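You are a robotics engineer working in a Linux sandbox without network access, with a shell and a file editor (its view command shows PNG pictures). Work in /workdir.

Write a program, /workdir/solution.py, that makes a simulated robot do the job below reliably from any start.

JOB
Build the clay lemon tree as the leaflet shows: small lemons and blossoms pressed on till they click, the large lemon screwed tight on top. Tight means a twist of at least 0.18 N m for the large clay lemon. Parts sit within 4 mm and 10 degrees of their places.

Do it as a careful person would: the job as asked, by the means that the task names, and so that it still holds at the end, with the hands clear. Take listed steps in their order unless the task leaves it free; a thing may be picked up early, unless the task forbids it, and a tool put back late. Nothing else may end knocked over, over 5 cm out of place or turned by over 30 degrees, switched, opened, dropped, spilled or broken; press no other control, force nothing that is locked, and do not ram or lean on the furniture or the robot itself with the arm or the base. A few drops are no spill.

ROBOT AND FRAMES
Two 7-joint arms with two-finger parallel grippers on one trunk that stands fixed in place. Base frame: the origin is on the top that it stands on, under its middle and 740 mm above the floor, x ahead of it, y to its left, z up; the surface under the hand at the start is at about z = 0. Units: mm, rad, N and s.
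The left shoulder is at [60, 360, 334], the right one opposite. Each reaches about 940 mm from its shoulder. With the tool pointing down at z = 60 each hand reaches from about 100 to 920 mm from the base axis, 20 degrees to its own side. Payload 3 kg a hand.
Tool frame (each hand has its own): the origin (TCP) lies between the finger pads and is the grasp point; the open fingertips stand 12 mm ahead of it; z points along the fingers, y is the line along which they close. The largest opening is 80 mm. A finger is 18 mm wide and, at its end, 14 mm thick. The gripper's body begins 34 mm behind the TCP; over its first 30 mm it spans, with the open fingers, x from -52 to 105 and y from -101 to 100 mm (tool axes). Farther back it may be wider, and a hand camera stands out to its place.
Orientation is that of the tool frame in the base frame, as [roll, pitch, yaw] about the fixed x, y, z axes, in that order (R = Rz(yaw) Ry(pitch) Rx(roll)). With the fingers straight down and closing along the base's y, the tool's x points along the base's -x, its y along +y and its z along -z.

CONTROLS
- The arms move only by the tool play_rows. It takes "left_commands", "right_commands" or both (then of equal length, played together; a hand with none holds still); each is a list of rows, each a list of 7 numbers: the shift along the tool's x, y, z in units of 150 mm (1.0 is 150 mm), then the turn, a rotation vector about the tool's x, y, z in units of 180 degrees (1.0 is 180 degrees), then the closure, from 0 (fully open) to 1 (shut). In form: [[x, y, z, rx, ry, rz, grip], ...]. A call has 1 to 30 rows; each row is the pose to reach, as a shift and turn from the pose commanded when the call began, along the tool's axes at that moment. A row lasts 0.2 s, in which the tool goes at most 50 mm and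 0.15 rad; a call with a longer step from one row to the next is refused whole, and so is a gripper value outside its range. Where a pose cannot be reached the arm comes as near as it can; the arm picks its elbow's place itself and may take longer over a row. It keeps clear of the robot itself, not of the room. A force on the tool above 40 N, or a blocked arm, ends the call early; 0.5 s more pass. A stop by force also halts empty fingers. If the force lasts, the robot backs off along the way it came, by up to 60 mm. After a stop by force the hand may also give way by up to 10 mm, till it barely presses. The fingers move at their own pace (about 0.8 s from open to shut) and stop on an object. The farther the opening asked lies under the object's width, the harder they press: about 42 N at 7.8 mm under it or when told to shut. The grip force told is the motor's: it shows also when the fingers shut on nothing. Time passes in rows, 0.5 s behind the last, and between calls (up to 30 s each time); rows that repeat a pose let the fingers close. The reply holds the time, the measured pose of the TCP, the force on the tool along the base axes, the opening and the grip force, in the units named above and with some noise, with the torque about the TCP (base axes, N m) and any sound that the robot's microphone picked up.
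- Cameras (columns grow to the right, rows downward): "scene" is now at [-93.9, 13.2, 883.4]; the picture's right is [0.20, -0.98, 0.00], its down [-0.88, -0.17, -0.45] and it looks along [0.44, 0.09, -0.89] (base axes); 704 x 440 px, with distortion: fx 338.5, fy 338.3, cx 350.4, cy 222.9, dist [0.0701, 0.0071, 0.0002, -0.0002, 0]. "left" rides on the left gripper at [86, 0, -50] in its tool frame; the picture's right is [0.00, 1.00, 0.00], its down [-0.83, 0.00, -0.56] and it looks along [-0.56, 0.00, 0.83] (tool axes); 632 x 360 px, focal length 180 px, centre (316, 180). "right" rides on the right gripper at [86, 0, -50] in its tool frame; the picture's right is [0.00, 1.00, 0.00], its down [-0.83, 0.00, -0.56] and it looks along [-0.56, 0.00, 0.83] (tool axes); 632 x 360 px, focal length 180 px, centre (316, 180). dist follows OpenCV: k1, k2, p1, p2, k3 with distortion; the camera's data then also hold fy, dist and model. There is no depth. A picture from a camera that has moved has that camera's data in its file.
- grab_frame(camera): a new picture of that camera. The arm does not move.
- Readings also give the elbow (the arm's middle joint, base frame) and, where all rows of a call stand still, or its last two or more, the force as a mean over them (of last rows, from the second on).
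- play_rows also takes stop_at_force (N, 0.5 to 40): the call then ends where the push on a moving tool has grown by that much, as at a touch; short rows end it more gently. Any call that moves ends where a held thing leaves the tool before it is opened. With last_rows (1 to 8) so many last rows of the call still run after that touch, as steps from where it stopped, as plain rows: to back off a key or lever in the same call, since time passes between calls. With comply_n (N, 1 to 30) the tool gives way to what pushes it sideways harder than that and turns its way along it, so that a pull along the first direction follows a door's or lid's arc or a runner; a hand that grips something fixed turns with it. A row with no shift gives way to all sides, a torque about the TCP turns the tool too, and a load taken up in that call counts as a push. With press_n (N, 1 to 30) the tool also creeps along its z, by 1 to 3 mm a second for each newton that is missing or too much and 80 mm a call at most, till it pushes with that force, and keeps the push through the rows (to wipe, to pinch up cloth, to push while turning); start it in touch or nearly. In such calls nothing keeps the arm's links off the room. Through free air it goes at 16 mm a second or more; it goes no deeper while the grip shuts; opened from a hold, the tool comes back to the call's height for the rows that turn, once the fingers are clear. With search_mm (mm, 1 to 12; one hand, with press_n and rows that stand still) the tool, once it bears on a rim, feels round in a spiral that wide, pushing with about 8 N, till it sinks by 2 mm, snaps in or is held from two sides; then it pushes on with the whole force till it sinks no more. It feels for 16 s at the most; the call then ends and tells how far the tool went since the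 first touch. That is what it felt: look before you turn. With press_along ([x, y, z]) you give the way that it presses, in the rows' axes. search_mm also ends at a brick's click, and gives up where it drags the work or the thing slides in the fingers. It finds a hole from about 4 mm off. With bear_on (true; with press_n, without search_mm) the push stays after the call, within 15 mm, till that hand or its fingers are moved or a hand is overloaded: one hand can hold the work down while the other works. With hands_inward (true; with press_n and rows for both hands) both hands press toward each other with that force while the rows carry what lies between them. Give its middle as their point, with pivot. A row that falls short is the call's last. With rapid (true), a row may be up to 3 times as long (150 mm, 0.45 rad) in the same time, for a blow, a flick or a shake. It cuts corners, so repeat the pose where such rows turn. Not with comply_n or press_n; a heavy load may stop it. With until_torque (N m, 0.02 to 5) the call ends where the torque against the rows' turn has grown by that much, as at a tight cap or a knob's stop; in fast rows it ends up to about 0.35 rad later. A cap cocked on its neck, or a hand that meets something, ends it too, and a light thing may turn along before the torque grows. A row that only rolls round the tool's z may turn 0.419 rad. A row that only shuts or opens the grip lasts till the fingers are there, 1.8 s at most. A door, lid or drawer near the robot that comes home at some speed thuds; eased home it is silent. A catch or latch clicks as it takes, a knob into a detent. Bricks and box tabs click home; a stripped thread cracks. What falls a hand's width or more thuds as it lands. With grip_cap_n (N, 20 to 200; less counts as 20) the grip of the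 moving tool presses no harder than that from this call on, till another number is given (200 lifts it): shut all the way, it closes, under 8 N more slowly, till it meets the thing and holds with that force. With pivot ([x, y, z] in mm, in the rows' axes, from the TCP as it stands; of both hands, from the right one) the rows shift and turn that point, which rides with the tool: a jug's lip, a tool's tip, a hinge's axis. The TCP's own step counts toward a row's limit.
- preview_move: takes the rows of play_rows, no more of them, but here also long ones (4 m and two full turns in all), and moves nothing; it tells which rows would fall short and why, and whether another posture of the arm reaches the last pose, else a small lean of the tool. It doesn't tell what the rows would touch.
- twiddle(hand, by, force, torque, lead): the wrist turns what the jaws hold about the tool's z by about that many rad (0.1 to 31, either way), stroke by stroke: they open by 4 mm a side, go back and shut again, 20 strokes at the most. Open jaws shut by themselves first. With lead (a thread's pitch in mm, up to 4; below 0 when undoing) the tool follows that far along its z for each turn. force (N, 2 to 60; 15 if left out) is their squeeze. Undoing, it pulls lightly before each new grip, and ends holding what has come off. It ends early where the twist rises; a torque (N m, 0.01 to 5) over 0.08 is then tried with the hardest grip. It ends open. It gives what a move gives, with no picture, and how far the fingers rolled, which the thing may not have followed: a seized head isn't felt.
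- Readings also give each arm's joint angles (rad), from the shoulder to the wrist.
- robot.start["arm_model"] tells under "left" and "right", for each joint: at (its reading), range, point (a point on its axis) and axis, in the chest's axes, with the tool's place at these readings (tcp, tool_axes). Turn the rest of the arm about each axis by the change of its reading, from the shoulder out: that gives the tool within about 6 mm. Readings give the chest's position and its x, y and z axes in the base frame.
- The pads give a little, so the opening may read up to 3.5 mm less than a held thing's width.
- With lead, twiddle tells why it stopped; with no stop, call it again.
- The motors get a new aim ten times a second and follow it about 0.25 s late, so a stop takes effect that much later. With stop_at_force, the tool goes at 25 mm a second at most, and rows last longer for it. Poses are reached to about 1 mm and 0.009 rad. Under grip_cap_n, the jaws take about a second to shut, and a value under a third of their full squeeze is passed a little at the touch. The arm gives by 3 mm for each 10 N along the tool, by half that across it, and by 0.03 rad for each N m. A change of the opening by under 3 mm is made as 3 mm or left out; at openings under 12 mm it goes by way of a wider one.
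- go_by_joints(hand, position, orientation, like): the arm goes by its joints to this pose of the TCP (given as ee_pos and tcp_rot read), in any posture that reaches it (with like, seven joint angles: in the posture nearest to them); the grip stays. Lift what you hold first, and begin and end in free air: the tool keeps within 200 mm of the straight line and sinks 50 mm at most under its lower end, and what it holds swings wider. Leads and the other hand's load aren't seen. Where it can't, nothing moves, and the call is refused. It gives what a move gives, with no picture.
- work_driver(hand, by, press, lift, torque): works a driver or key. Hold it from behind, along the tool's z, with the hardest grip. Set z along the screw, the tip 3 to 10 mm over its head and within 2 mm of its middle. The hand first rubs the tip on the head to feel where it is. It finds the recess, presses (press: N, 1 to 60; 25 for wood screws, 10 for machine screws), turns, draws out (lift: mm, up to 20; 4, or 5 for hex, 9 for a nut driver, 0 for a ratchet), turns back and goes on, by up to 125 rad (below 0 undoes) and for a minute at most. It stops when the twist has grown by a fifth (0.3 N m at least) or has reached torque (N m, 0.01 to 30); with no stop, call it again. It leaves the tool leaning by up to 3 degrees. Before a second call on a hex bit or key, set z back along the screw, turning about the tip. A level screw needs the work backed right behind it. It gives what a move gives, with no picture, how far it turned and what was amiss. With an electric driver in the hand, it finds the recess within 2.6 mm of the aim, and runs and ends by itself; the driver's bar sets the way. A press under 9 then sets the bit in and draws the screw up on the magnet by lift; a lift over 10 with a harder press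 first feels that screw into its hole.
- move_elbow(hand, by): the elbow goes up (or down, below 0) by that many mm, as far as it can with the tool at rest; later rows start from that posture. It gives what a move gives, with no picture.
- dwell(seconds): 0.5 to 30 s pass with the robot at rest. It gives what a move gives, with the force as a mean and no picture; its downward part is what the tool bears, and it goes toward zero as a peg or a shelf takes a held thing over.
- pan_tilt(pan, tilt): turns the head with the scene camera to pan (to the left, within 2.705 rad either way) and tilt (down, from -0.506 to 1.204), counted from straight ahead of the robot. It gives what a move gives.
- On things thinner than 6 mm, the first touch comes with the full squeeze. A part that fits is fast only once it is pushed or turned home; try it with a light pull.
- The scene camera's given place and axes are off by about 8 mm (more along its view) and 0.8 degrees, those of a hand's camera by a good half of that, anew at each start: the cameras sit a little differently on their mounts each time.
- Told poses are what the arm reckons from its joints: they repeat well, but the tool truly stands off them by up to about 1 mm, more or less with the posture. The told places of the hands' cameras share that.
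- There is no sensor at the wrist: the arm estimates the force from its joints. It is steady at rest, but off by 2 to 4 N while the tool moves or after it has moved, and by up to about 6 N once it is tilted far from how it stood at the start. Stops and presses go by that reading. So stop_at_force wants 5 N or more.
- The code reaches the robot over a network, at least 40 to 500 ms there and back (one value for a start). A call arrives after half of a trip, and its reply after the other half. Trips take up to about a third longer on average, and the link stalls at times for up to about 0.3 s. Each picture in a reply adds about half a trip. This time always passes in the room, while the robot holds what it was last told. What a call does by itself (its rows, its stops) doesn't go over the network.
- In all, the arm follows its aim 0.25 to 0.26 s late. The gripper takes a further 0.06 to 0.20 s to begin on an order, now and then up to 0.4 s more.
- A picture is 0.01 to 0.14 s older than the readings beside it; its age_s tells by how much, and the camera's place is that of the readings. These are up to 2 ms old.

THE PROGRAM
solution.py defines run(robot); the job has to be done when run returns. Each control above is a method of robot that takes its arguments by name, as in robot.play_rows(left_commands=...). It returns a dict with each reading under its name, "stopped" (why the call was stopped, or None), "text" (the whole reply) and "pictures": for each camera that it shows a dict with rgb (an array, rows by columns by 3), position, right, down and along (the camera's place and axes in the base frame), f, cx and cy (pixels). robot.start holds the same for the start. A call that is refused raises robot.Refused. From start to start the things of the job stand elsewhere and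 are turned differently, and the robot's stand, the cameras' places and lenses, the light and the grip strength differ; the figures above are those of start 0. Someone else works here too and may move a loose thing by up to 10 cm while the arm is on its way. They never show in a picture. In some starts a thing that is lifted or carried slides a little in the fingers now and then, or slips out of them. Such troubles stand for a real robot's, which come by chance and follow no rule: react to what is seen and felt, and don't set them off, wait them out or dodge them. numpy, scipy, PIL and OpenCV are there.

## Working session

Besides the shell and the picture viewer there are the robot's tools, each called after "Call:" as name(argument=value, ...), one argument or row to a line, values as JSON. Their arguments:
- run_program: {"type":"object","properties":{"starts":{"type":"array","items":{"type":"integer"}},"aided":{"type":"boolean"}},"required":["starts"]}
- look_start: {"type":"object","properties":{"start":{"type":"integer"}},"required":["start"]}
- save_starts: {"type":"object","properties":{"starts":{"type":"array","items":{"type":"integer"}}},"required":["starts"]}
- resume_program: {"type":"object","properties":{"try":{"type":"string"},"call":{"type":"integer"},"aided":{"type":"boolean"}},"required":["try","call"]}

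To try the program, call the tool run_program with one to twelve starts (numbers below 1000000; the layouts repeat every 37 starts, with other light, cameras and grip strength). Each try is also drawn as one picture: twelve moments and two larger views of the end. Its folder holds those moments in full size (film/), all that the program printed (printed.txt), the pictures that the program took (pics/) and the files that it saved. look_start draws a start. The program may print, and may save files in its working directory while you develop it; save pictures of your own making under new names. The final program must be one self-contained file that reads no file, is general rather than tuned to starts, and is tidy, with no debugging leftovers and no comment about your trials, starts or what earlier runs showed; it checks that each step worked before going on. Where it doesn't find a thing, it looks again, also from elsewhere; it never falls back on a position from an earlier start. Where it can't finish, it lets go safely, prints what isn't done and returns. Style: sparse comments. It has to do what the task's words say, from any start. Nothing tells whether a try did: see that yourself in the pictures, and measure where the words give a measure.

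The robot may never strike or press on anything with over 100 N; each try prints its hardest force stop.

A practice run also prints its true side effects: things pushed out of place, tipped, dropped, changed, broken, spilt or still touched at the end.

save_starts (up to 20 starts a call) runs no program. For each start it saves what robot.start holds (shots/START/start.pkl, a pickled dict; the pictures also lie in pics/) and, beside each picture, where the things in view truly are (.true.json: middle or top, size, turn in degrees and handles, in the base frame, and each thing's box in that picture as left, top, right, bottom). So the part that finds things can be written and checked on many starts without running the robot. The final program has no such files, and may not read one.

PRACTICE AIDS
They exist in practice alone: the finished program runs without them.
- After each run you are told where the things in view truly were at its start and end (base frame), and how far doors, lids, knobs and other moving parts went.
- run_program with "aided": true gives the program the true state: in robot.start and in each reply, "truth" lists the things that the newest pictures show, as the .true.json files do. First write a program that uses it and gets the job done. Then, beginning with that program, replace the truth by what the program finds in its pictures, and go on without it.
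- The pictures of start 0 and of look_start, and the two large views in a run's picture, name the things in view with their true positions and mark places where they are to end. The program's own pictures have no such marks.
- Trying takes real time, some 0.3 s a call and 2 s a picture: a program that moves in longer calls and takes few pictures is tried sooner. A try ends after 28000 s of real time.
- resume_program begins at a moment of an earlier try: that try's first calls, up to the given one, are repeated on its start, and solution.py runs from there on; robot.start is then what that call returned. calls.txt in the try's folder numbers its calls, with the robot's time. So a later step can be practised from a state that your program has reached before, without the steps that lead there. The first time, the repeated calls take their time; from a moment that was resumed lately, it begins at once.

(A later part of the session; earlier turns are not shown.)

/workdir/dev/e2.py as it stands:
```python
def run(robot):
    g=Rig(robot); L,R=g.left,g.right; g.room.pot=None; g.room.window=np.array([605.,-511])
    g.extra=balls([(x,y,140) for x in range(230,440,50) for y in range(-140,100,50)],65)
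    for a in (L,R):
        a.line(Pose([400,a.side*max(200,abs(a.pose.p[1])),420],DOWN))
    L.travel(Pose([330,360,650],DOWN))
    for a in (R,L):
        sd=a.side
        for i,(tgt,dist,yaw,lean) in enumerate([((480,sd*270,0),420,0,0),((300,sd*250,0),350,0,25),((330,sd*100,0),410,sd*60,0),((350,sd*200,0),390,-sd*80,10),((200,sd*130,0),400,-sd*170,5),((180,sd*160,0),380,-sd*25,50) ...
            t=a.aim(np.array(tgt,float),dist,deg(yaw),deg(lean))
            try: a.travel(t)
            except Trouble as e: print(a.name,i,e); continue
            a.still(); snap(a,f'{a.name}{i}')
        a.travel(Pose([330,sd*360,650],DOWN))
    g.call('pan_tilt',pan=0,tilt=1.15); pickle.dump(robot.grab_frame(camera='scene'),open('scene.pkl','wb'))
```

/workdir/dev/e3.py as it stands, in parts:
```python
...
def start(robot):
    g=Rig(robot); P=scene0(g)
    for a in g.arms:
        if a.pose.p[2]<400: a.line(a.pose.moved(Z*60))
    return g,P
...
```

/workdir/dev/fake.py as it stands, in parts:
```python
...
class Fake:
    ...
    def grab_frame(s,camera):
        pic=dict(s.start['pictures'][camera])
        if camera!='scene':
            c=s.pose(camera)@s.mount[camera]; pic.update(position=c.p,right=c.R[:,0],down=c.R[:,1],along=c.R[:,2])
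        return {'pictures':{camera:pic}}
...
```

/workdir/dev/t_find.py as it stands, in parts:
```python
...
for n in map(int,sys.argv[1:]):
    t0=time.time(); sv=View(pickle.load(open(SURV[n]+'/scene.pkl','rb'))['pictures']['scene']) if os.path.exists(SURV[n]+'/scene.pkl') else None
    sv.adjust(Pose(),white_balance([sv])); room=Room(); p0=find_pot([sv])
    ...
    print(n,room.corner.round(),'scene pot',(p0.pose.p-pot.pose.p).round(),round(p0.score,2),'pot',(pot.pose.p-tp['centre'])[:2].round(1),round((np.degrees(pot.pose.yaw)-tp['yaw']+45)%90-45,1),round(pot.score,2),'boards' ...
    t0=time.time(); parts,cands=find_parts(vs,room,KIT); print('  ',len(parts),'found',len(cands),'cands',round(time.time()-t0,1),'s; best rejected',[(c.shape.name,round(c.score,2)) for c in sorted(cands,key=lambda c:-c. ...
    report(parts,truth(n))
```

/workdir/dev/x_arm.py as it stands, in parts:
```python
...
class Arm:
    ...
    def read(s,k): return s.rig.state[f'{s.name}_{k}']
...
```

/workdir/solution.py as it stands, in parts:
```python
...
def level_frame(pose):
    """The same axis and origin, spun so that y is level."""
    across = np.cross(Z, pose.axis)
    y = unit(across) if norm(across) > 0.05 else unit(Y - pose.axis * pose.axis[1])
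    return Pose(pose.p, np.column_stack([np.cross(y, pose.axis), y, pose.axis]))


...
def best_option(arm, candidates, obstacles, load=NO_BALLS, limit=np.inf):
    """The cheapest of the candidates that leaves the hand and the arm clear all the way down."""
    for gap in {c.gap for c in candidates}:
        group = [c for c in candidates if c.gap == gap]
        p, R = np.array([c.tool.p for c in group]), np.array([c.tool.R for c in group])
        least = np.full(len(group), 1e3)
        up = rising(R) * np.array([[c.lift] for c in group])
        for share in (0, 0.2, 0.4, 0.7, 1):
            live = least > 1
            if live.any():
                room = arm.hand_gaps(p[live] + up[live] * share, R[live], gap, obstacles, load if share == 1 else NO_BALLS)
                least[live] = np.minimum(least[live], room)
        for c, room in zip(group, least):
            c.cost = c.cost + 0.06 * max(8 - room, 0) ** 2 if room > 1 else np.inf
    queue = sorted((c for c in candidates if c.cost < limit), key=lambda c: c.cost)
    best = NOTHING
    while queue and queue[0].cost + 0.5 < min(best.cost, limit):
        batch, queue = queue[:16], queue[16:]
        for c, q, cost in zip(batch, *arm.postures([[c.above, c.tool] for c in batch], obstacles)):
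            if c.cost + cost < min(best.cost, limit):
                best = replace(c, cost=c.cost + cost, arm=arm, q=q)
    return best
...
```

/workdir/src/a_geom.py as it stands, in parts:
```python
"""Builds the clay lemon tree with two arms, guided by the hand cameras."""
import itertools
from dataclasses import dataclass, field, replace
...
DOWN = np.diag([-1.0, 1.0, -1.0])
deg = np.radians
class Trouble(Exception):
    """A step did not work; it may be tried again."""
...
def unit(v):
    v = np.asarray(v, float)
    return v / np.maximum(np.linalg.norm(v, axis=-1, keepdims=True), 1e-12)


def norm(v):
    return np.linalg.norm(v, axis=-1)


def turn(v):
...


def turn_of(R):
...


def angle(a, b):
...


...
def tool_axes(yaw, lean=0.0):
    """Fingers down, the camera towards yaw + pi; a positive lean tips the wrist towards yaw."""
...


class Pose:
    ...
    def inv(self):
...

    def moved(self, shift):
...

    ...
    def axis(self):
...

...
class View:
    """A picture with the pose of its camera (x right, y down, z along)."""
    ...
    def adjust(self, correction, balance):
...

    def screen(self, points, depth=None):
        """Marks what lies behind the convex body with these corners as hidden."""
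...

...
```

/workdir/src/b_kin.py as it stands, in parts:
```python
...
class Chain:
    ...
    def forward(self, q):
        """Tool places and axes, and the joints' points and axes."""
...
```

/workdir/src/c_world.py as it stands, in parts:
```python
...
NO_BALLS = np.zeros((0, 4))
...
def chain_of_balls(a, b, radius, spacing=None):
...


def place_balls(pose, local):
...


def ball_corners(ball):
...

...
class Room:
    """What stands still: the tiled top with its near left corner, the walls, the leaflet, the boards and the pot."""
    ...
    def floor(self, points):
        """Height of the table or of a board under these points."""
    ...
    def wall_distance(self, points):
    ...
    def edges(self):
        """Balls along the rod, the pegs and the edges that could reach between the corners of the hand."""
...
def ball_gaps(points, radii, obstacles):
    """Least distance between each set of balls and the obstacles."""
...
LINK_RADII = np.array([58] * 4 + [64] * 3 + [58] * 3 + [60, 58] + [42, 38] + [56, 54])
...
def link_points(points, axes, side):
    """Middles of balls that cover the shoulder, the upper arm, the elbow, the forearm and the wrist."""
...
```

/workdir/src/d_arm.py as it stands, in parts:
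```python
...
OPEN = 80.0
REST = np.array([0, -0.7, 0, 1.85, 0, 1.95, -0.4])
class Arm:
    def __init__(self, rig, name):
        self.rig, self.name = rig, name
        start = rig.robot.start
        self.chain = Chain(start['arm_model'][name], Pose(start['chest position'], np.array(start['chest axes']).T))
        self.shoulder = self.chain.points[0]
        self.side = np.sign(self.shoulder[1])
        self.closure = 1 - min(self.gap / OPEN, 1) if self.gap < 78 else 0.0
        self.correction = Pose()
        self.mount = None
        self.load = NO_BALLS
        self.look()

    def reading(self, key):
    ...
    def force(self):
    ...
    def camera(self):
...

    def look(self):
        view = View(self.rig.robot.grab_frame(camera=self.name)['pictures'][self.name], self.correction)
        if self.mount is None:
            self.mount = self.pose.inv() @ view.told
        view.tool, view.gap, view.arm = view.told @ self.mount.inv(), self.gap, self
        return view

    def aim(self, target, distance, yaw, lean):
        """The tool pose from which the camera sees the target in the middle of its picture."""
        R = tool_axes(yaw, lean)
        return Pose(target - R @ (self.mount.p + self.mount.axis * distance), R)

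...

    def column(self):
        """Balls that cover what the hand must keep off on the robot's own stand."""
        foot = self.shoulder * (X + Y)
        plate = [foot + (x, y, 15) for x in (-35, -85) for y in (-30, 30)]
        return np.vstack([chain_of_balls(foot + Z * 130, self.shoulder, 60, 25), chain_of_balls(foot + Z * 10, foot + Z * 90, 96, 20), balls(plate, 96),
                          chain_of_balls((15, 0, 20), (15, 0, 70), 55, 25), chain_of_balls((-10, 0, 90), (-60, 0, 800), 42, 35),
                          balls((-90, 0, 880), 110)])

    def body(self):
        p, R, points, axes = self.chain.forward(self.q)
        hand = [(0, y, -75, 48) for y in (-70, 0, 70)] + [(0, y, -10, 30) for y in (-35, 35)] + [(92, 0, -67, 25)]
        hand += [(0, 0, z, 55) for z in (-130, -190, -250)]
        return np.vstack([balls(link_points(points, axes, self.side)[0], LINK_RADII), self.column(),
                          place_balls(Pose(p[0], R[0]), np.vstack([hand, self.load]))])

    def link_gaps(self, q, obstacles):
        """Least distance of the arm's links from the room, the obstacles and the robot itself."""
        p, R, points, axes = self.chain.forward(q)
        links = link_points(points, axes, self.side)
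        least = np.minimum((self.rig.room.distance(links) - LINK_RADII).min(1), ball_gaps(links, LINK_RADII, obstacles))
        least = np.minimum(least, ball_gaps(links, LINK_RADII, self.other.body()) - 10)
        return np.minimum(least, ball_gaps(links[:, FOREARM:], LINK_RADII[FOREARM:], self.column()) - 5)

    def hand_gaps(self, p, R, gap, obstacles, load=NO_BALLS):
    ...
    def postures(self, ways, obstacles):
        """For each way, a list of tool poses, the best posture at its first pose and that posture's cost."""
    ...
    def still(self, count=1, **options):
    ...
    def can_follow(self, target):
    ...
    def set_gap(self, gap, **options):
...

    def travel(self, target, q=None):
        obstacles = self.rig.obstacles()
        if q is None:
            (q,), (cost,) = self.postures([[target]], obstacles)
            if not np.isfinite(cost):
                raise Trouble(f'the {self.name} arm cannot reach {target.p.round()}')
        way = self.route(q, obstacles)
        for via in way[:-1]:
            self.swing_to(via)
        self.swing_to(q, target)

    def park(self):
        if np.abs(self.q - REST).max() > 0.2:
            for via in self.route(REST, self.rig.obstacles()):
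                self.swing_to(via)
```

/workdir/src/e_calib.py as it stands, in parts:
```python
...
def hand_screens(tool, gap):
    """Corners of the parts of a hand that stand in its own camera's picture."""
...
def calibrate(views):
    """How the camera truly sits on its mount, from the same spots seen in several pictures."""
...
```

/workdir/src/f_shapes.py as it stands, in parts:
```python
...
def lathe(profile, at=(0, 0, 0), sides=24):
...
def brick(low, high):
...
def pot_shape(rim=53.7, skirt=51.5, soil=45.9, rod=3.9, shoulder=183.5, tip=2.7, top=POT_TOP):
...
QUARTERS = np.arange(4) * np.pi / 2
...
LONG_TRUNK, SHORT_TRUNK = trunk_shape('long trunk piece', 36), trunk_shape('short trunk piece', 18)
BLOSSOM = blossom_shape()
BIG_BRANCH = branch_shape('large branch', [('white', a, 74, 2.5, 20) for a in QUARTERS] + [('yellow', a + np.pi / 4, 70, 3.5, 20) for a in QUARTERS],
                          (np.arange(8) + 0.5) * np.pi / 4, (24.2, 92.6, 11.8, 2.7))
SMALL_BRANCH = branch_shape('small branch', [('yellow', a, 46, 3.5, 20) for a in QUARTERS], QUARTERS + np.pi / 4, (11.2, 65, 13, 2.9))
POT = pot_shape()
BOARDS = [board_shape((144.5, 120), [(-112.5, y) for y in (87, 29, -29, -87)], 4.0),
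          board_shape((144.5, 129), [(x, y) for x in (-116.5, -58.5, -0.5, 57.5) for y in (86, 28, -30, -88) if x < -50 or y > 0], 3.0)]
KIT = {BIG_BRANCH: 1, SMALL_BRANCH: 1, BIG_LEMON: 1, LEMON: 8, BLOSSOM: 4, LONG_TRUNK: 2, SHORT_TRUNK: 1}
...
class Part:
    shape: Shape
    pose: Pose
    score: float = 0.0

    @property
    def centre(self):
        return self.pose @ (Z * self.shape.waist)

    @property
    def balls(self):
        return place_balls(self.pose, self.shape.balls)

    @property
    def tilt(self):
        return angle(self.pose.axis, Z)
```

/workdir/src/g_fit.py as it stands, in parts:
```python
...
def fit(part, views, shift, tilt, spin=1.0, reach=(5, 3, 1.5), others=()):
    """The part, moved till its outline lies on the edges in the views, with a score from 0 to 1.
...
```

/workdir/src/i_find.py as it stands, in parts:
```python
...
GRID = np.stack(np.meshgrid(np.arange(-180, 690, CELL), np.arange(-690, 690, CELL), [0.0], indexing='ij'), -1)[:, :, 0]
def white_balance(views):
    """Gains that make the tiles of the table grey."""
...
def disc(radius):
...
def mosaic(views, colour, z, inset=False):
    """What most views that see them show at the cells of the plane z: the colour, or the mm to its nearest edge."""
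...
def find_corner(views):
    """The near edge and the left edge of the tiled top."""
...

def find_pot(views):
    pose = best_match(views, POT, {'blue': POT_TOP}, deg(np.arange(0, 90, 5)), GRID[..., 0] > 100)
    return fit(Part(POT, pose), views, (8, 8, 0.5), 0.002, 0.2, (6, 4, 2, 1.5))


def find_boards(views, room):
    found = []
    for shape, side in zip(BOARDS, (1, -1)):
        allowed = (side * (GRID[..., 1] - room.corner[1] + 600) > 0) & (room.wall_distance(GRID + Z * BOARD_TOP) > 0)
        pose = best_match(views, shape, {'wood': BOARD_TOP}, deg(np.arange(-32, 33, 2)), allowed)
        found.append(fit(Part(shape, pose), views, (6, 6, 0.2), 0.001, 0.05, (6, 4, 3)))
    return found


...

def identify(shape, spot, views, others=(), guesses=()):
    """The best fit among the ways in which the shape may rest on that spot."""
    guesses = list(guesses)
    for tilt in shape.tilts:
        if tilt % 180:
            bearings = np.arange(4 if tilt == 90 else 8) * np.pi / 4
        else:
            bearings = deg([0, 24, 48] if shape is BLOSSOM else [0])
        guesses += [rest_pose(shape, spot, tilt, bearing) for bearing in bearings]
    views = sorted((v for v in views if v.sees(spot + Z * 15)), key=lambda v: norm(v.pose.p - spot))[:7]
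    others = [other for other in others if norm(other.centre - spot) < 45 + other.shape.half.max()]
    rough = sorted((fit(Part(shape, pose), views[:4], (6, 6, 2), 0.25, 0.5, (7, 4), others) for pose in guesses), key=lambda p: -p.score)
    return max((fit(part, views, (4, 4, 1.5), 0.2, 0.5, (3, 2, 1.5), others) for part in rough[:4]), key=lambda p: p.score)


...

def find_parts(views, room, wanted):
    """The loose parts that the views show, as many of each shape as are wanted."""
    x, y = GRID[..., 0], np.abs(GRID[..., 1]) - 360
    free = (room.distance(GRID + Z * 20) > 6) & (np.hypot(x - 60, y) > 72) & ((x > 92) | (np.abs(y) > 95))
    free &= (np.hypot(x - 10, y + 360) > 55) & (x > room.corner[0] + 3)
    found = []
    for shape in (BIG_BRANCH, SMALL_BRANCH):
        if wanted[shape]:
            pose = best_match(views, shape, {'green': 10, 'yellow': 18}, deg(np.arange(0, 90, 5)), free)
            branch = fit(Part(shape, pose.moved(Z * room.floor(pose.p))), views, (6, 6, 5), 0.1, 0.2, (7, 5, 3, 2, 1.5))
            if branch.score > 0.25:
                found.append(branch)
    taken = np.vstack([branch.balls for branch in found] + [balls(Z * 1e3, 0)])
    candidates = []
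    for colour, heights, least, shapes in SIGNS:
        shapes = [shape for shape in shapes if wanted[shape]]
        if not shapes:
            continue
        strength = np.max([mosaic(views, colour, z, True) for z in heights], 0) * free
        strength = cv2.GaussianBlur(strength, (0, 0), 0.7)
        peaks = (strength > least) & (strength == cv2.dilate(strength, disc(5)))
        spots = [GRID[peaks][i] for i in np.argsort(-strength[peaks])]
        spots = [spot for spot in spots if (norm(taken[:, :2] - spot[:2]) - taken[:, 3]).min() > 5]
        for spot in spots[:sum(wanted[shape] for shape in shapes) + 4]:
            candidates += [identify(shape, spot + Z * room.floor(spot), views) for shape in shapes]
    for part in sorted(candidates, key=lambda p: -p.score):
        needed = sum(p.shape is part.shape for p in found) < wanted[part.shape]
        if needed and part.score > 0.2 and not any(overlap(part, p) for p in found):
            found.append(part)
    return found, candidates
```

```bash
cd /workdir && python3 - <<'E'
s=open('src/i_find.py').read()
s=s.replace("""        strength = np.max([mosaic(views, colour, z, True) for z in heights], 0) * free
        strength = cv2.GaussianBlur(strength, (0, 0), 0.7)
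        peaks = (strength > least) & (strength == cv2.dilate(strength, disc(5)))
""","""        strength = cv2.GaussianBlur(np.max([mosaic(views, colour, z, True) for z in heights], 0), (0, 0), 0.7)
        peaks = free & (strength > least) & (strength == cv2.dilate(strength * free, disc(5)))
""").replace("(x > room.corner[0] + 3)","(x > room.corner[0] + 12)").replace("for shape in shapes) + 4]","for shape in shapes) + 6]").replace("part.score > 0.2 and","part.score > 0.28 and")
open('src/i_find.py','w').write(s)
E
cat > dev/par.sh <<'E'
# usage: par.sh script args... (splits args over two processes)
s=$1; shift; a=""; b=""; i=0; for x in "$@"; do if [ $((i%2)) = 0 ]; then a="$a $x"; else b="$b $x"; fi; i=$((i+1)); done
export OMP_NUM_THREADS=1 OPENBLAS_NUM_THREADS=1
python3 $s $a > /tmp/o1 2>&1 & python3 $s $b > /tmp/o2 2>&1; wait; cat /tmp/o1 /tmp/o2
E
sh dev/par.sh dev/t_find.py 32 28 34 15 1 2 7 27 35 | cut -c1-150
```

```text
32 [-102.  651.    0.] scene pot [6. 0. 1.] 0.76 pot [ 0.4 -0.4] -0.0 0.7 boards [(328.2, 303.3, 0.1, 0.72), (328.5, -207.2, 0.0, 0.55)] 1.9
   18 found 41 cands 9.0 s; best rejected [('long trunk piece', 0.23), ('long trunk piece', 0.2)]
34 [-54. 501.   0.] scene pot [-19.   9.   0.] 0.6 pot [ 0.6 -0. ] 0.3 0.74 boards [(378.9, 152.9, 0.0, 0.7), (378.8, -357.3, -0.0, 0.61)] 1.7
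   18 found 42 cands 9.1 s; best rejected [('blossom', 0.21), ('blossom', 0.17)]
    unlisted blossom [ 236. -472.   19.] 3 0.61
1 [-102.  648.    0.] scene pot [-16.   7.   1.] 0.71 pot [-0.3  0.1] 0.2 0.71 boards [(328.0, 293.6, -0.9, 0.62), (327.6, -207.2, 0.1, 0.56)] 1.8
   18 found 41 cands 9.1 s; best rejected [('long trunk piece', 0.2), ('short trunk piece', 0.19)]
7 [-105.  648.    0.] scene pot [-4. -8.  0.] 0.78 pot [ 0.  -0.3] 0.0 0.72 boards [(322.3, 295.6, -3.1, 0.71), (313.3, -205.9, 1.6, 0.53)] 1.8
   18 found 38 cands 8.6 s; best rejected [('long trunk piece', 0.21), ('long trunk piece', 0.2)]
    long trunk piece [307. 454.  16.] err [ 0.7  1.2 -2. ] tilt 1 0 0.81
35 [-105.  648.    0.] scene pot [ 5. 18.  0.] 0.76 pot [ 0.4 -0.4] -0.5 0.71 boards [(328.7, 303.6, -0.1, 0.63), (328.0, -208.0, -0.1, 0.59)] 1.7
   17 found 41 cands 8.6 s; best rejected [('long trunk piece', 0.2), ('short trunk piece', 0.18)]
    MISSED long trunk piece [238.0, 351.0, 27.0] 0
28 [-153.  651.    0.] scene pot [12. -0.  1.] 0.83 pot [0.4 0.1] -0.5 0.76 boards [(278.4, 303.8, 0.0, 0.76), (278.3, -207.0, -0.1, 0.61)] 1.8
   15 found 40 cands 8.5 s; best rejected [('short trunk piece', 0.17), ('long trunk piece', 0.13)]
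    MISSED long trunk piece [353.0, 479.0, 18.0] 0
    MISSED short trunk piece [281.0, 460.0, 9.0] 0
15 [-102.  648.    0.] scene pot [-2.  2.  1.] 0.76 pot [ 0.6 -0.7] -0.4 0.72 boards [(328.1, 302.9, 0.3, 0.5), (328.6, -207.3, 0.1, 0.58)] 1.8
   18 found 42 cands 9.4 s; best rejected [('long trunk piece', 0.21), ('short trunk piece', 0.21)]
    short trunk piece [269. 435.  10.] err [-0.3 -0.3 -3. ] tilt 19 28 0.73
    blossom [167. -90.   9.] err [ 5.  -1.1 -0.9] tilt 169 69 0.33
2 [-105.  648.    0.] scene pot [ -6. -11.   1.] 0.78 pot [-0.7 -0.5] -0.2 0.79 boards [(325.4, 291.6, -1.1, 0.72), (327.3, -207.3, -0.1, 0.65)] 1.8
   16 found 41 cands 9.0 s; best rejected [('long trunk piece', 0.24), ('long trunk piece', 0.22)]
    MISSED long trunk piece [228.0, 406.0, 27.0] 0
    MISSED long trunk piece [243.0, 316.0, 27.0] 0
27 [-102.  648.    0.] scene pot [0. 6. 1.] 0.76 pot [ 1.  -0.4] -0.4 0.69 boards [(328.3, 303.2, 0.2, 0.56), (328.5, -208.5, -0.1, 0.46)] 1.8
   18 found 42 cands 9.1 s; best rejected [('blossom', 0.25), ('long trunk piece', 0.23)]
    small branch [ 483. -269.   16.] err [ 1.7 -1.3 -1.5] tilt 8 8 0.59
    small lemon [ 340. -234.   23.] err [ 0.2 -1.1 -2.2] tilt 85 84 0.81
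    small lemon [ 251. -308.   23.] err [-0.5 -1.2 -2.1] tilt 86 84 0.72
    small lemon [437. -93.  23.] err [ 1.1 -1.2 -1.9] tilt 85 84 0.71
```

```bash
cd /workdir && python3 - <<'E'
s=open('src/i_find.py').read()
s=s.replace("peaks = free & (strength > least) & (strength == cv2.dilate(strength * free, disc(5)))","peaks = free & (strength > least) & (strength < 4 * least) & (strength == cv2.dilate(strength, disc(4)))")
open('src/i_find.py','w').write(s)
E
sh dev/par.sh dev/t_find.py 32 28 34 15 1 2 7 27 35 | cut -c1-150 | grep -v "scene pot"
```

```text
   18 found 37 cands 8.7 s; best rejected [('long trunk piece', 0.23), ('long trunk piece', 0.2)]
   18 found 30 cands 8.3 s; best rejected [('blossom', 0.21), ('blossom', 0.17)]
    unlisted blossom [ 236. -472.   19.] 3 0.61
   18 found 35 cands 8.5 s; best rejected [('short trunk piece', 0.21), ('long trunk piece', 0.2)]
   18 found 32 cands 8.1 s; best rejected [('long trunk piece', 0.21), ('long trunk piece', 0.2)]
    long trunk piece [307. 454.  16.] err [ 0.7  1.2 -2. ] tilt 1 0 0.81
   18 found 35 cands 8.5 s; best rejected [('long trunk piece', 0.21), ('long trunk piece', 0.2)]
   18 found 28 cands 7.6 s; best rejected []
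    unlisted long trunk piece [173. 376.  26.] 0 0.81
   18 found 33 cands 8.3 s; best rejected [('long trunk piece', 0.21), ('short trunk piece', 0.21)]
    short trunk piece [269. 435.  10.] err [-0.3 -0.3 -3. ] tilt 19 28 0.73
    blossom [167. -90.   9.] err [ 5.  -1.1 -0.9] tilt 169 69 0.33
   18 found 35 cands 8.5 s; best rejected [('long trunk piece', 0.24), ('long trunk piece', 0.22)]
   18 found 36 cands 8.6 s; best rejected [('blossom', 0.25), ('long trunk piece', 0.23)]
    small branch [ 483. -269.   16.] err [ 1.7 -1.3 -1.5] tilt 8 8 0.59
    small lemon [ 340. -234.   23.] err [ 0.2 -1.1 -2.2] tilt 85 84 0.81
    small lemon [ 251. -308.   23.] err [-0.5 -1.2 -2.1] tilt 86 84 0.72
    small lemon [437. -93.  23.] err [ 1.1 -1.2 -1.9] tilt 85 84 0.71
```

```bash
cd /workdir && python3 - <<'E'
s=open('src/d_arm.py').read()
s=s.replace('''        self.correction = Pose()
        self.mount = None
        self.load = NO_BALLS
        self.look()
''','''        self.correction, self.balance = Pose(), np.ones(3)
        self.mount = self.pose.inv() @ View(start['pictures'][name]).told
        self.held = None
        self.column = self.column_balls()
        self.resting = self.body(REST)
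''')
i=s.index("    @property\n    def force(self)"); j=s.index("    def aim(self")
s=s[:i]+'''    @property
    def other(self):
        return self.rig.arms[self.rig.arms[0] is self]

    @property
    def load(self):
        return self.held.balls if self.held else NO_BALLS

    def look(self):
        self.still()
        view = View(self.rig.robot.grab_frame(camera=self.name)['pictures'][self.name])
        view.fingers = hand_screens(self.pose, self.gap)
        view.screens = [ball_corners(ball) for arm in self.rig.arms for ball in arm.links()]
        if self.rig.room.pot:
            view.screens.append(self.rig.room.pot.pose @ POT_BODY)
        view.adjust(self.correction, self.balance)
        return view

'''+s[j:]
s=s.replace("def column(self):","def column_balls(self):").replace("self.column()","self.column").replace("self.other.body()","self.other.resting")
i=s.index("    def body(self)"); j=s.index("    def link_gaps")
s=s[:i]+'''    def links(self, q=None):
        points, axes = self.chain.forward(self.q if q is None else q)[2:]
        stand = chain_of_balls(self.shoulder * (X + Y) + Z * 20, self.shoulder, 62, 45)
        return np.vstack([balls(link_points(points, axes, self.side)[0], LINK_RADII), stand])

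    def body(self, q):
        p, R = self.chain.forward(q)[:2]
        hand = [(0, y, -75, 48) for y in (-70, 0, 70)] + [(0, y, -10, 30) for y in (-35, 35)] + [(92, 0, -67, 25)]
        hand += [(0, 0, z, 55) for z in (-130, -190, -250)]
        return np.vstack([self.links(q), self.column, place_balls(Pose(p[0], R[0]), np.array(hand))])

'''+s[j:]
s=s.replace('''    def travel(self, target, q=None):
        obstacles = self.rig.obstacles()
''','''    def travel(self, target, q=None):
        """Parks the other arm and goes to the target by a free way."""
        self.other.park()
        obstacles = self.rig.obstacles()
''')
open('src/d_arm.py','w').write(s)
s=open('src/f_shapes.py').read()
s=s.replace("POT = pot_shape()\n","POT = pot_shape()\nPOT_BODY = brick((-48, -48, 0), (48, 48, 50))\n")
open('src/f_shapes.py','w').write(s)
s=open('src/i_find.py').read()
s=s.replace("return found, candidates","return found")
open('src/i_find.py','w').write(s)
E
sed -i 's/parts,cands=find_parts(vs,room,KIT)/cands=parts=find_parts(vs,room,KIT)/' dev/t_find.py
cat > src/h_plan.py <<'E'

# ---------------------------------------------------------------- choosing grasps

@dataclass
class Goal:
    """Where a part is let go; it comes in along the way and may be spun about its axis by any of the spins."""
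    pose: Pose
    way: np.ndarray
    spins: np.ndarray
    cost: float = 0.0
    peg: int = None


@dataclass
class Option:
    """A tool pose, the way in from its approach pose, and the posture for that approach."""
    cost: float
    tool: Pose = None
    way: np.ndarray = None
    gap: float = 0.0
    part: Part = None
    goal: Goal = None
    arm: Arm = None
    q: np.ndarray = None

    @property
    def above(self):
        return self.tool.moved(-self.way)


NOTHING = Option(np.inf)
SPINS = np.arange(24) * np.pi / 12
LEANS = deg([0, 15, -15, 30, -30, 45, -45, 60, -60, 75, -75, 90, -90])
SOCKET = 15.0


def best_option(arm, candidates, obstacles, load=NO_BALLS, limit=np.inf):
    """The cheapest of the candidates that leaves the hand and the arm clear all the way in."""
    candidates = [c for c in candidates if c.cost < limit and not arm.shuns(c.tool)]
    for gap in {c.gap for c in candidates}:
        group = [c for c in candidates if c.gap == gap]
        p, R, way = (np.array(values) for values in zip(*[(c.tool.p, c.tool.R, c.way) for c in group]))
        least = np.full(len(group), 1e3)
        for share in (0, 0.2, 0.4, 0.7, 1):
            live = least > 1
            if live.any():
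                room = arm.hand_gaps(p[live] - way[live] * share, R[live], gap, obstacles, load if share == 1 else NO_BALLS)
                least[live] = np.minimum(least[live], room)
        for c, room in zip(group, least):
            c.cost = c.cost + 0.06 * max(8 - room, 0) ** 2 if room > 1 else np.inf
    queue = sorted(candidates, key=lambda c: c.cost)
    best = NOTHING
    while queue and queue[0].cost + 0.7 < min(best.cost, limit):
        batch, queue = [c for c in queue[:16] if c.cost < limit], queue[16:]
        for c, q, cost in zip(batch, *arm.postures([[c.above, c.tool] for c in batch], obstacles)):
            if c.cost + cost < min(best.cost, limit):
                best = replace(c, cost=c.cost + cost, arm=arm, q=q)
    return best


def level_frame(pose):
    """The same axis and origin, spun so that y is level."""
    across = np.cross(Z, pose.axis)
    y = unit(across) if norm(across) > 0.05 else unit(Y - pose.axis * pose.axis[1])
    return Pose(pose.p, np.column_stack([np.cross(y, pose.axis), y, pose.axis]))


def grasps(part, lean, spin=0.0):
    """Ways to take the part with the tool leaning that much from its axis."""
    shape, height, width = part.shape, part.shape.waist, part.shape.width
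    frames, spins = [level_frame(part.pose)], SPINS
    if shape.pegs:
        frames, spins, height = [part.pose], QUARTERS + spin, 8 + 12 * np.cos(lean) + 9 * abs(np.sin(lean))
    elif shape is BLOSSOM and np.cos(lean) < -0.3:
        height, width = 1.0, SOCKET
    elif shape is BLOSSOM:
        frames, spins = [part.pose], np.arange(10) * np.pi / 5 + spin
    elif shape in (LONG_TRUNK, SHORT_TRUNK):
        frames.append(frames[0] @ Pose(Z * shape.height, DOWN))
    found = []
    for frame, about in itertools.product(frames, spins):
        R = frame.R @ tool_axes(about, lean)
        if R[2, 2] > -0.4 or abs(R[2, 1]) > 0.55:
            continue
        way = -50 * unit(Z - R[:, 1] * R[2, 1])
        for back, margin in itertools.product((0,) if shape.pegs else (0, 3, 6), (16, 8)):
            cost = 6 * abs(R[2, 1]) + 0.25 * back + (margin < 16)
            found.append(Option(cost, Pose(frame @ (Z * height) - R[:, 2] * back, R), way, width + margin, replace(part, pose=frame)))
            found[-1].width = width
    return found


def placings(held, goals, gap):
    """Tool poses that bring the held part to the goals."""
    found = []
    for goal in goals:
        for spin in goal.spins:
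            pose = goal.pose @ Pose(R=turn(Z * spin))
            tool = pose @ held.pose.inv()
            if tool.R[2, 2] < 0.3 and abs(tool.R[2, 1] - held.pose.R[1, 2] * pose.R[2, 2]) < 0.2:
                found.append(Option(goal.cost, tool, goal.way, gap, replace(held, pose=pose), goal))
    return found


def plan_transfer(arms, part, goals, obstacles, leans=LEANS, toll=2.0):
    """The best grasp from which the same arm can bring the part to one of the goals (or anywhere, if there are none)."""
    spins = deg(np.arange(0, 90, 15)) if part.shape.pegs else deg([0, 18]) if part.shape is BLOSSOM else [0.0]
    tolls = [(toll * abs(lean) + 0.2 * (lean < 0) + 2.5 * (part.shape is BLOSSOM and spin > 0), lean, spin) for lean in leans for spin in spins]
    around = np.vstack([obstacles, part.balls - (0, 0, 0, 4)])
    best, total = NOTHING, np.inf
    for cost, lean, spin in sorted(tolls):
        for arm in sorted(arms, key=lambda a: norm(a.shoulder - part.centre)):
            pick = best_option(arm, grasps(part, lean, spin), around, limit=total - cost - 2)
            if pick is not NOTHING and not goals:
                return pick
            if pick is not NOTHING:
                held = replace(part, pose=pick.tool.inv() @ pick.part.pose)
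                place = best_option(arm, placings(held, goals, pick.width + 8), obstacles, held.balls, total - cost - pick.cost - 0.5)
                if place is not NOTHING:
                    best, total = replace(pick, cost=cost + pick.cost + place.cost), cost + pick.cost + place.cost
                    best.width = pick.width
    return best


def plan_view(arms, target, obstacles, earlier=()):
    """A close view of the target with a free line of sight, from a side not used in the earlier views."""
    sights = obstacles[norm(obstacles[:, :3] - target) > 30]
    best = NOTHING
    for arm in sorted(arms, key=lambda a: a.parked):
        candidates = []
        for distance, lean, yaw in itertools.product((150, 200, 270), deg([0, 25]), SPINS[::2]):
            tool = arm.aim(target, distance, yaw, lean)
            eye = tool @ arm.mount.p
            line = np.linspace(target, eye, 16)[None, 2:]
            cost = (distance - 150) / 30 + lean + arm.parked + 0.4 * np.clip(16 - ball_gaps(line, np.zeros(14), sights)[0], 0, 20)
            cost += sum(8 * max(0.9 - angle(eye - target, view.pose.p - target), 0) for view in earlier)
            candidates.append(Option(cost, tool, np.zeros(3), arm.gap))
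        option = best_option(arm, candidates, obstacles + (0, 0, 0, 15), limit=best.cost)
        best = option if option.cost < best.cost else best
    return best
E
python3 - <<'E'
s=open('/workdir/src/h_plan.py').read()
s=s.replace("    goal: Goal = None\n    arm","    goal: Goal = None\n    width: float = 0.0\n    arm")
s=s.replace("""            found.append(Option(cost, Pose(frame @ (Z * height) - R[:, 2] * back, R), way, width + margin, replace(part, pose=frame)))
            found[-1].width = width
""","""            tool = Pose(frame @ (Z * height) - R[:, 2] * back, R)
            found.append(Option(cost, tool, way, width + margin, replace(part, pose=frame), width=width))
""")
s=s.replace("""                    best, total = replace(pick, cost=cost + pick.cost + place.cost), cost + pick.cost + place.cost
                    best.width = pick.width
""","""                    best = replace(pick, cost=cost + pick.cost + place.cost)
""").replace("best, total = NOTHING, np.inf","best = NOTHING").replace("limit=total -","limit=best.cost -").replace("held.balls, total -","held.balls, best.cost -")
open('/workdir/src/h_plan.py','w').write(s)
s=open('/workdir/src/d_arm.py').read()
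s=s.replace("        self.held = None\n","        self.held = None\n        self.failed = []\n")
s=s.replace('''    def look(self):''','''    @property
    def parked(self):
        return np.abs(self.q - REST).max() < 0.2

    def shuns(self, tool):
        return any(norm(tool.p - t.p) < 15 and norm(turn_of(tool.R @ t.R.T)) < 0.35 for t in self.failed)

    def look(self):''')
s=s.replace("        if np.abs(self.q - REST).max() > 0.2:\n","        if not self.parked:\n")
s+='''
    def approach(self, option):
        """Goes to the option's approach pose; an option that the arm cannot follow is not chosen again."""
        try:
            self.travel(option.above, option.q)
            if not self.can_follow(option.tool):
                raise Trouble(f'the {self.name} arm cannot go in that way')
        except Trouble:
            self.failed.append(option.tool)
            raise
'''
open('/workdir/src/d_arm.py','w').write(s)
E
cat > src/j_rig.py <<'E'

# ---------------------------------------------------------------- keeping track of the table

SURVEY = [((480, 270), 420, 0, 0), ((300, 250), 350, 0, 25), ((330, 100), 410, 60, 0),
          ((350, 200), 390, -80, 10), ((200, 130), 400, -170, 5), ((180, 160), 380, -25, 50)]


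class Rig:
    def __init__(self, robot):
        self.robot, self.state = robot, dict(robot.start)
        self.room = Room()
        self.loose, self.tree = [], []
        self.arms = [Arm(self, 'left'), Arm(self, 'right')]
        self.random = np.random.default_rng(1)

    def call(self, name, **arguments):
        reply = getattr(self.robot, name)(**arguments)
        self.state.update(reply)
        return reply

    def obstacles(self, but=None):
        return np.vstack([self.room.edges()] + [part.balls for part in self.loose + self.tree if part is not but])

    def overview(self):
        """Parks both arms and finds the room and the pot roughly, with the head's camera."""
        for arm in self.arms:
            arm.set_gap(OPEN)
            arm.line(Pose((400, arm.side * max(200, abs(arm.pose.p[1])), max(420, arm.pose.p[2])), DOWN))
        for arm in self.arms:
            arm.park()
        self.call('pan_tilt', pan=0.0, tilt=1.15)
        view = View(self.robot.grab_frame(camera='scene')['pictures']['scene'])
        view.adjust(Pose(), white_balance([view]))
        self.room.corner = find_corner([view]) + (-20, 10, 0)
        self.room.pot = find_pot([view])

    def sweep(self, arm, vary):
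        """Pictures of the arm's half of the table; with vary, from other places."""
        views = []
        arm.set_gap(OPEN)
        for (x, y), distance, yaw, lean in SURVEY:
            dx, dy, further, around = vary * self.random.uniform((-90, -90, -110, -40), (60, 150, 0, 40))
            target = np.array([x + dx, arm.side * (y + dy), 0])
            for rise in (0, 50, 100):
                tool = arm.aim(target, distance + further + rise, arm.side * deg(yaw + around), deg(lean))
                if arm.hand_gaps(tool.p[None], tool.R[None], OPEN, self.obstacles())[0] > 30:
                    with contextlib.suppress(Trouble):
                        arm.travel(tool)
                        views.append(arm.look())
                    break
        return views

    def calibrated_sweep(self, arm):
        views = []
        for attempt in range(4):
            views += self.sweep(arm, attempt > 0)
            with contextlib.suppress(Trouble):
                arm.correction, doubt = calibrate(views)
                if doubt < 1.3:
                    arm.balance = white_balance(views)
                    for view in views:
                        view.adjust(arm.correction, arm.balance)
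                    return views
        raise Trouble(f'the {arm.name} camera could not be calibrated')

    def measure(self):
        views = [view for arm in self.arms[::-1] for view in self.calibrated_sweep(arm)]
        self.room.corner = find_corner(views)
        self.survey(views)

    def survey(self, views=None):
        """Finds the pot, the boards and the parts that are not on the tree yet."""
        found = []
        for attempt in range(4):
            views = views or [view for arm in sorted(self.arms, key=lambda a: a.parked) for view in self.sweep(arm, attempt > 0)]
            if not attempt:
                self.locate_pot(views)
                self.room.boards = [board for board in find_boards(views, self.room) if board.score > 0.15]
            for view, part in itertools.product(views, self.tree):
                for _, points in part.shape.pieces:
                    view.screen(part.pose @ points)
            found = find_parts(views, self.room, self.wanted(), found)
            self.loose, views = found, None
            if len(found) == sum(self.wanted().values()):
                break

    def wanted(self):
        return {shape: count - sum(part.shape is shape for part in self.tree) for shape, count in KIT.items()}

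    def locate_pot(self, views):
        pot = fit(self.room.pot, views, (3, 3, 0.5), 0.002, 0.05, (4, 2, 1.5), self.tree)
        pot = max(pot, find_pot(views, self.tree), key=lambda p: p.score + 0.1 * (p is pot))
        if pot.score < 0.25:
            raise Trouble('the pot was not found')
        self.move_pot(pot)

    def move_pot(self, pot):
        old = self.room.pot.pose
        pot.pose = pot.pose @ Pose(R=turn(Z * np.round((old.yaw - pot.pose.yaw) / QUARTERS[1]) * QUARTERS[1]))
        for part in self.tree:
            part.pose = pot.pose @ old.inv() @ part.pose
        self.room.pot = pot

    def close_views(self, target, count=2):
        views = []
        for _ in range(count + 3):
            option = plan_view(self.arms, target, self.obstacles(), views)
            if option is NOTHING or len(views) == count:
                break
            with contextlib.suppress(Trouble):
                option.arm.approach(option)
                views.append(option.arm.look())
        return views

    def inspect(self, part):
        """Measures a loose part and its neighbours from close by."""
        for arm in self.arms:
            if arm.gap < 70:
                arm.set_gap(OPEN)
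        views = self.close_views(part.centre)
        others = [other for other in self.loose + self.tree if other is not part]
        if part.shape.pegs:
            seen = fit(part, views, 3, 0.1, 0.1, (5, 3, 2, 1.5), nearby(part, others))
        else:
            spot = part.centre * (X + Y) + Z * (part.pose @ part.shape.points)[:, 2].min()
            seen = identify(part.shape, spot, views, others, [part.pose])
        if seen.score < 0.3:
            raise Trouble(f'the {part.shape.name} is not where it was')
        part.pose, part.score = seen.pose, seen.score
        for other in self.loose:
            if other is not part and norm(other.centre - part.centre) < 70:
                seen = fit(other, views, 2, 0.1, 0.2, (3, 2), [part])
                other.pose = seen.pose if seen.score > 0.4 else other.pose

    def free_spots(self, part):
        """Open, flat places away from the tree, the nearest first."""
        spots = GRID[::5, ::5].reshape(-1, 3)
        spots = spots[(spots[:, 0] > 150) & (spots[:, 0] < 480) & (np.abs(spots[:, 1]) < 420)]
        spots = spots + Z * self.room.floor(spots)[:, None]
        size = part.shape.half[0]
        ring = lathe([(size + 14, 0)], sides=12)
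        flat = np.all(self.room.floor(spots[:, None] + ring) == spots[:, 2:], 1)
        room = np.minimum(ball_gaps(spots[:, None] + Z * 15, np.zeros(1), self.obstacles(part)), self.room.wall_distance(spots + Z * 60) - 40) - size
        from_rod = norm((spots - self.room.pot.pose.p)[:, :2])
        from_arms = np.min([norm((spots - arm.shoulder)[:, :2]) for arm in self.arms], 0)
        cost = np.maximum(50 - room, 0) / 8 + np.maximum(240 - from_rod, 0) / 15 + np.maximum(280 - from_arms, 0) / 30
        cost = np.where(flat & (room > 8), cost + norm(spots - part.centre) / 400 + self.random.uniform(0, 0.5, len(spots)), np.inf)
        chosen = []
        while len(chosen) < 4 and np.isfinite(cost.min()):
            chosen.append((spots[cost.argmin()], cost.min()))
            cost[norm(spots - chosen[-1][0]) < 90] = np.inf
        return chosen
E
python3 - <<'E'
s=open('/workdir/src/i_find.py').read()
s=s.replace('''def find_pot(views):''','''def find_pot(views, others=()):''').replace("0.002, 0.2, (6, 4, 2, 1.5))","0.002, 0.2, (6, 4, 2, 1.5), others)")
s=s.replace('''def identify(''','''def nearby(part, others):
    return [other for other in others if norm(other.centre - part.centre) < 40 + part.shape.half.max() + other.shape.half.max()]


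def identify(''')
s=s.replace("    others = [other for other in others if norm(other.centre - spot) < 45 + other.shape.half.max()]\n","    others = nearby(Part(shape, guesses[0]), others)\n")
s=s.replace('''def find_parts(views, room, wanted):
    """The loose parts that the views show, as many of each shape as are wanted."""
''','''def find_parts(views, room, wanted, known=()):
    """The known parts and the further ones that the views show, as many of each shape as are wanted."""
    found = list(known)

    def lacking(shape):
        return wanted[shape] - sum(part.shape is shape for part in found)

''').replace("    found = []\n    for shape in (BIG_BRANCH, SMALL_BRANCH):\n        if wanted[shape]:","    for shape in (BIG_BRANCH, SMALL_BRANCH):\n        if lacking(shape):")
s=s.replace("np.vstack([branch.balls for branch in found]","np.vstack([part.balls for part in found]").replace("shapes if wanted[shape]]","shapes if lacking(shape)]").replace("sum(wanted[shape] for shape in shapes)","sum(map(lacking, shapes))")
s=s.replace("""        needed = sum(p.shape is part.shape for p in found) < wanted[part.shape]
        if needed and""","""        if lacking(part.shape) and""")
open('/workdir/src/i_find.py','w').write(s)
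s=open('/workdir/src/a_geom.py').read()
s=s.replace("import itertools","import contextlib\nimport itertools")
open('/workdir/src/a_geom.py','w').write(s)
E
```

```text
(no output)
```

```bash
cd /workdir && grep -n -A3 "press_n" runs/018_start0/log.txt | cut -c1-420 | sed 's/left_[a-z_ ]*: [^a-z]*//g' | head -24; ls runs/018_start0 | head -30; du -sh runs
```

```text
16:play_rows {'press_n': 5, 'press_along': [-0.027996341476750387, -0.05753825819135479, 0.9979506769917149]} t: 126.2 right_ee_pos: [332.6, -360.3, 657.7] right_tcp_rot: [-3.13, 0.038, -2.746] rig
17:play_rows {'press_n': 8, 'press_along': [-0.027996341476750387, -0.05753825819135479, 0.9979506769917149]} t: 128.9 right_ee_pos: [332.6, -360.3, 657.8] right_tcp_rot: [-3.13, 0.038, -2.746] rig
18:play_rows {'press_n': 12, 'press_along': [-0.02499739591471234, -0.05754283373929956, 0.9980300358620149]} t: 131.6 right_ee_pos: [332.6, -360.3, 657.8] right_tcp_rot: [-3.13, 0.04, -2.746] righ
19:play_rows {'press_n': 16, 'press_along': [-0.029995500202495654, -0.05753492013224931, 0.9978927812811242]} t: 134.2 right_ee_pos: [332.5, -360.3, 657.8] right_tcp_rot: [-3.13, 0.04, -2.746] rig
20:play_rows {'press_n': 20, 'press_along': [-0.025997070765676537, -0.05554524318368124, 0.9981176675479045]} t: 136.9 right_ee_pos: [332.5, -360.3, 657.8] right_tcp_rot: [-3.13, 0.04, -2.746] ri
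21-play_rows {} t: 139.7 right_ee_pos: [332.6, -360.3, 657.7] right_tcp_rot: [-3.13, 0.038, -2.746] right_ft_force: [-0.6, 0.9, -0.4] right_mean force: [-0.55, 0.83, -0.39] right_wrist_torque: [-0.
22-play_rows {} t: 141.2 right_ee_pos: [332.6, -360.3, 657.7] right_tcp_rot: [-3.13, 0.038, -2.746] right_ft_force: [-0.6, 0.8, -0.4] right_wrist_torque: [-0.12, -0.05, 0.03] right_finger_gap: 40.0 right_grasp_force: 0.0
23-play_rows {} t: 142.0 right_ee_pos: [332.6, -360.3, 657.8] right_tcp_rot: [-3.13, 0.038, -2.746] right_ft_force: [-0.6, 0.8, -0.4] right_mean force: [-0.53, 0.83, -0.39] right_wrist_torque: [-
c_f1_done.pkl
c_f1_done.png
c_f1_held.pkl
c_f1_held.png
c_f1_near.pkl
c_f1_near.png
c_f1_on.pkl
c_f1_on.png
c_f1_pre.pkl
c_f1_pre.png
calls.txt
film
film.png
log.txt
pics
printed.txt
solution.py
435M	runs
```

```bash
cd /workdir && sed -n 15,25p runs/018_start0/log.txt | sed -E 's/right_[a-z_ ]*: (\[[^]]*\]|[0-9.]+) ?//g; s/.press_along.: \[[^]]*\]//; s/left_//g; s/tcp_rot: \[[^]]*\]//; s/wrist_torque: \[[^]]*\]//' | cut -c1-330; ls runs/018_start0/pics | head; df -h /workdir | tail -1
```

```text
play_rows {} t: 123.3 ee_pos: [278.1, -23.2, 134.2]  ft_force: [1.8, 2.0, 0.8] mean force: [1.81, 1.94, 0.81]  finger_gap: 27.6 grasp_force: 24.8 
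play_rows {'press_n': 5, } t: 126.2 ee_pos: [278.0, -23.4, 125.2]  ft_force: [1.5, 0.7, 0.9] mean force: [1.55, 1.12, 1.03]  finger_gap: 27.6 grasp_force: 24.5 
play_rows {'press_n': 8, } t: 128.9 ee_pos: [278.8, -23.4, 120.2]  ft_force: [1.0, 2.0, 7.6] mean force: [0.82, 2.46, 5.74]  finger_gap: 27.6 grasp_force: 24.4 
play_rows {'press_n': 12, } t: 131.6 ee_pos: [279.3, -23.3, 118.5]  ft_force: [0.9, 5.7, 11.3] mean force: [0.76, 5.38, 11.03]  finger_gap: 27.4 grasp_force: 23.5 heard: snap
play_rows {'press_n': 16, } t: 134.2 ee_pos: [279.5, -24.0, 116.6]  ft_force: [2.5, 4.6, 15.5] mean force: [1.1, 4.29, 14.85]  finger_gap: 27.4 grasp_force: 24.0 
play_rows {'press_n': 20, } t: 136.9 ee_pos: [279.6, -24.2, 115.6]  ft_force: [2.2, 4.6, 19.9] mean force: [0.48, 5.07, 19.35]  finger_gap: 27.4 grasp_force: 24.4 
play_rows {} t: 139.7 ee_pos: [279.7, -23.4, 118.7]  ft_force: [1.2, 1.8, -0.2] mean force: [1.07, 2.22, 0.05]  finger_gap: 38.5 grasp_force: 0.0 
play_rows {} t: 141.2 ee_pos: [278.3, -23.6, 157.9]  ft_force: [1.2, 0.3, -1.1]  finger_gap: 38.5 grasp_force: 0.1 
play_rows {} t: 142.0 ee_pos: [278.3, -23.7, 157.7]  ft_force: [1.1, 0.4, -1.3] mean force: [1.08, 0.41, -1.23]  finger_gap: 38.5 grasp_force: 0.1 
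082_left.json
082_left.png
083_right.json
083_right.png
086_left.json
086_left.png
094_left.json
094_left.png
100_left.json
100_left.png
/dev/vda        252G  2.0G   80G   3% /
```

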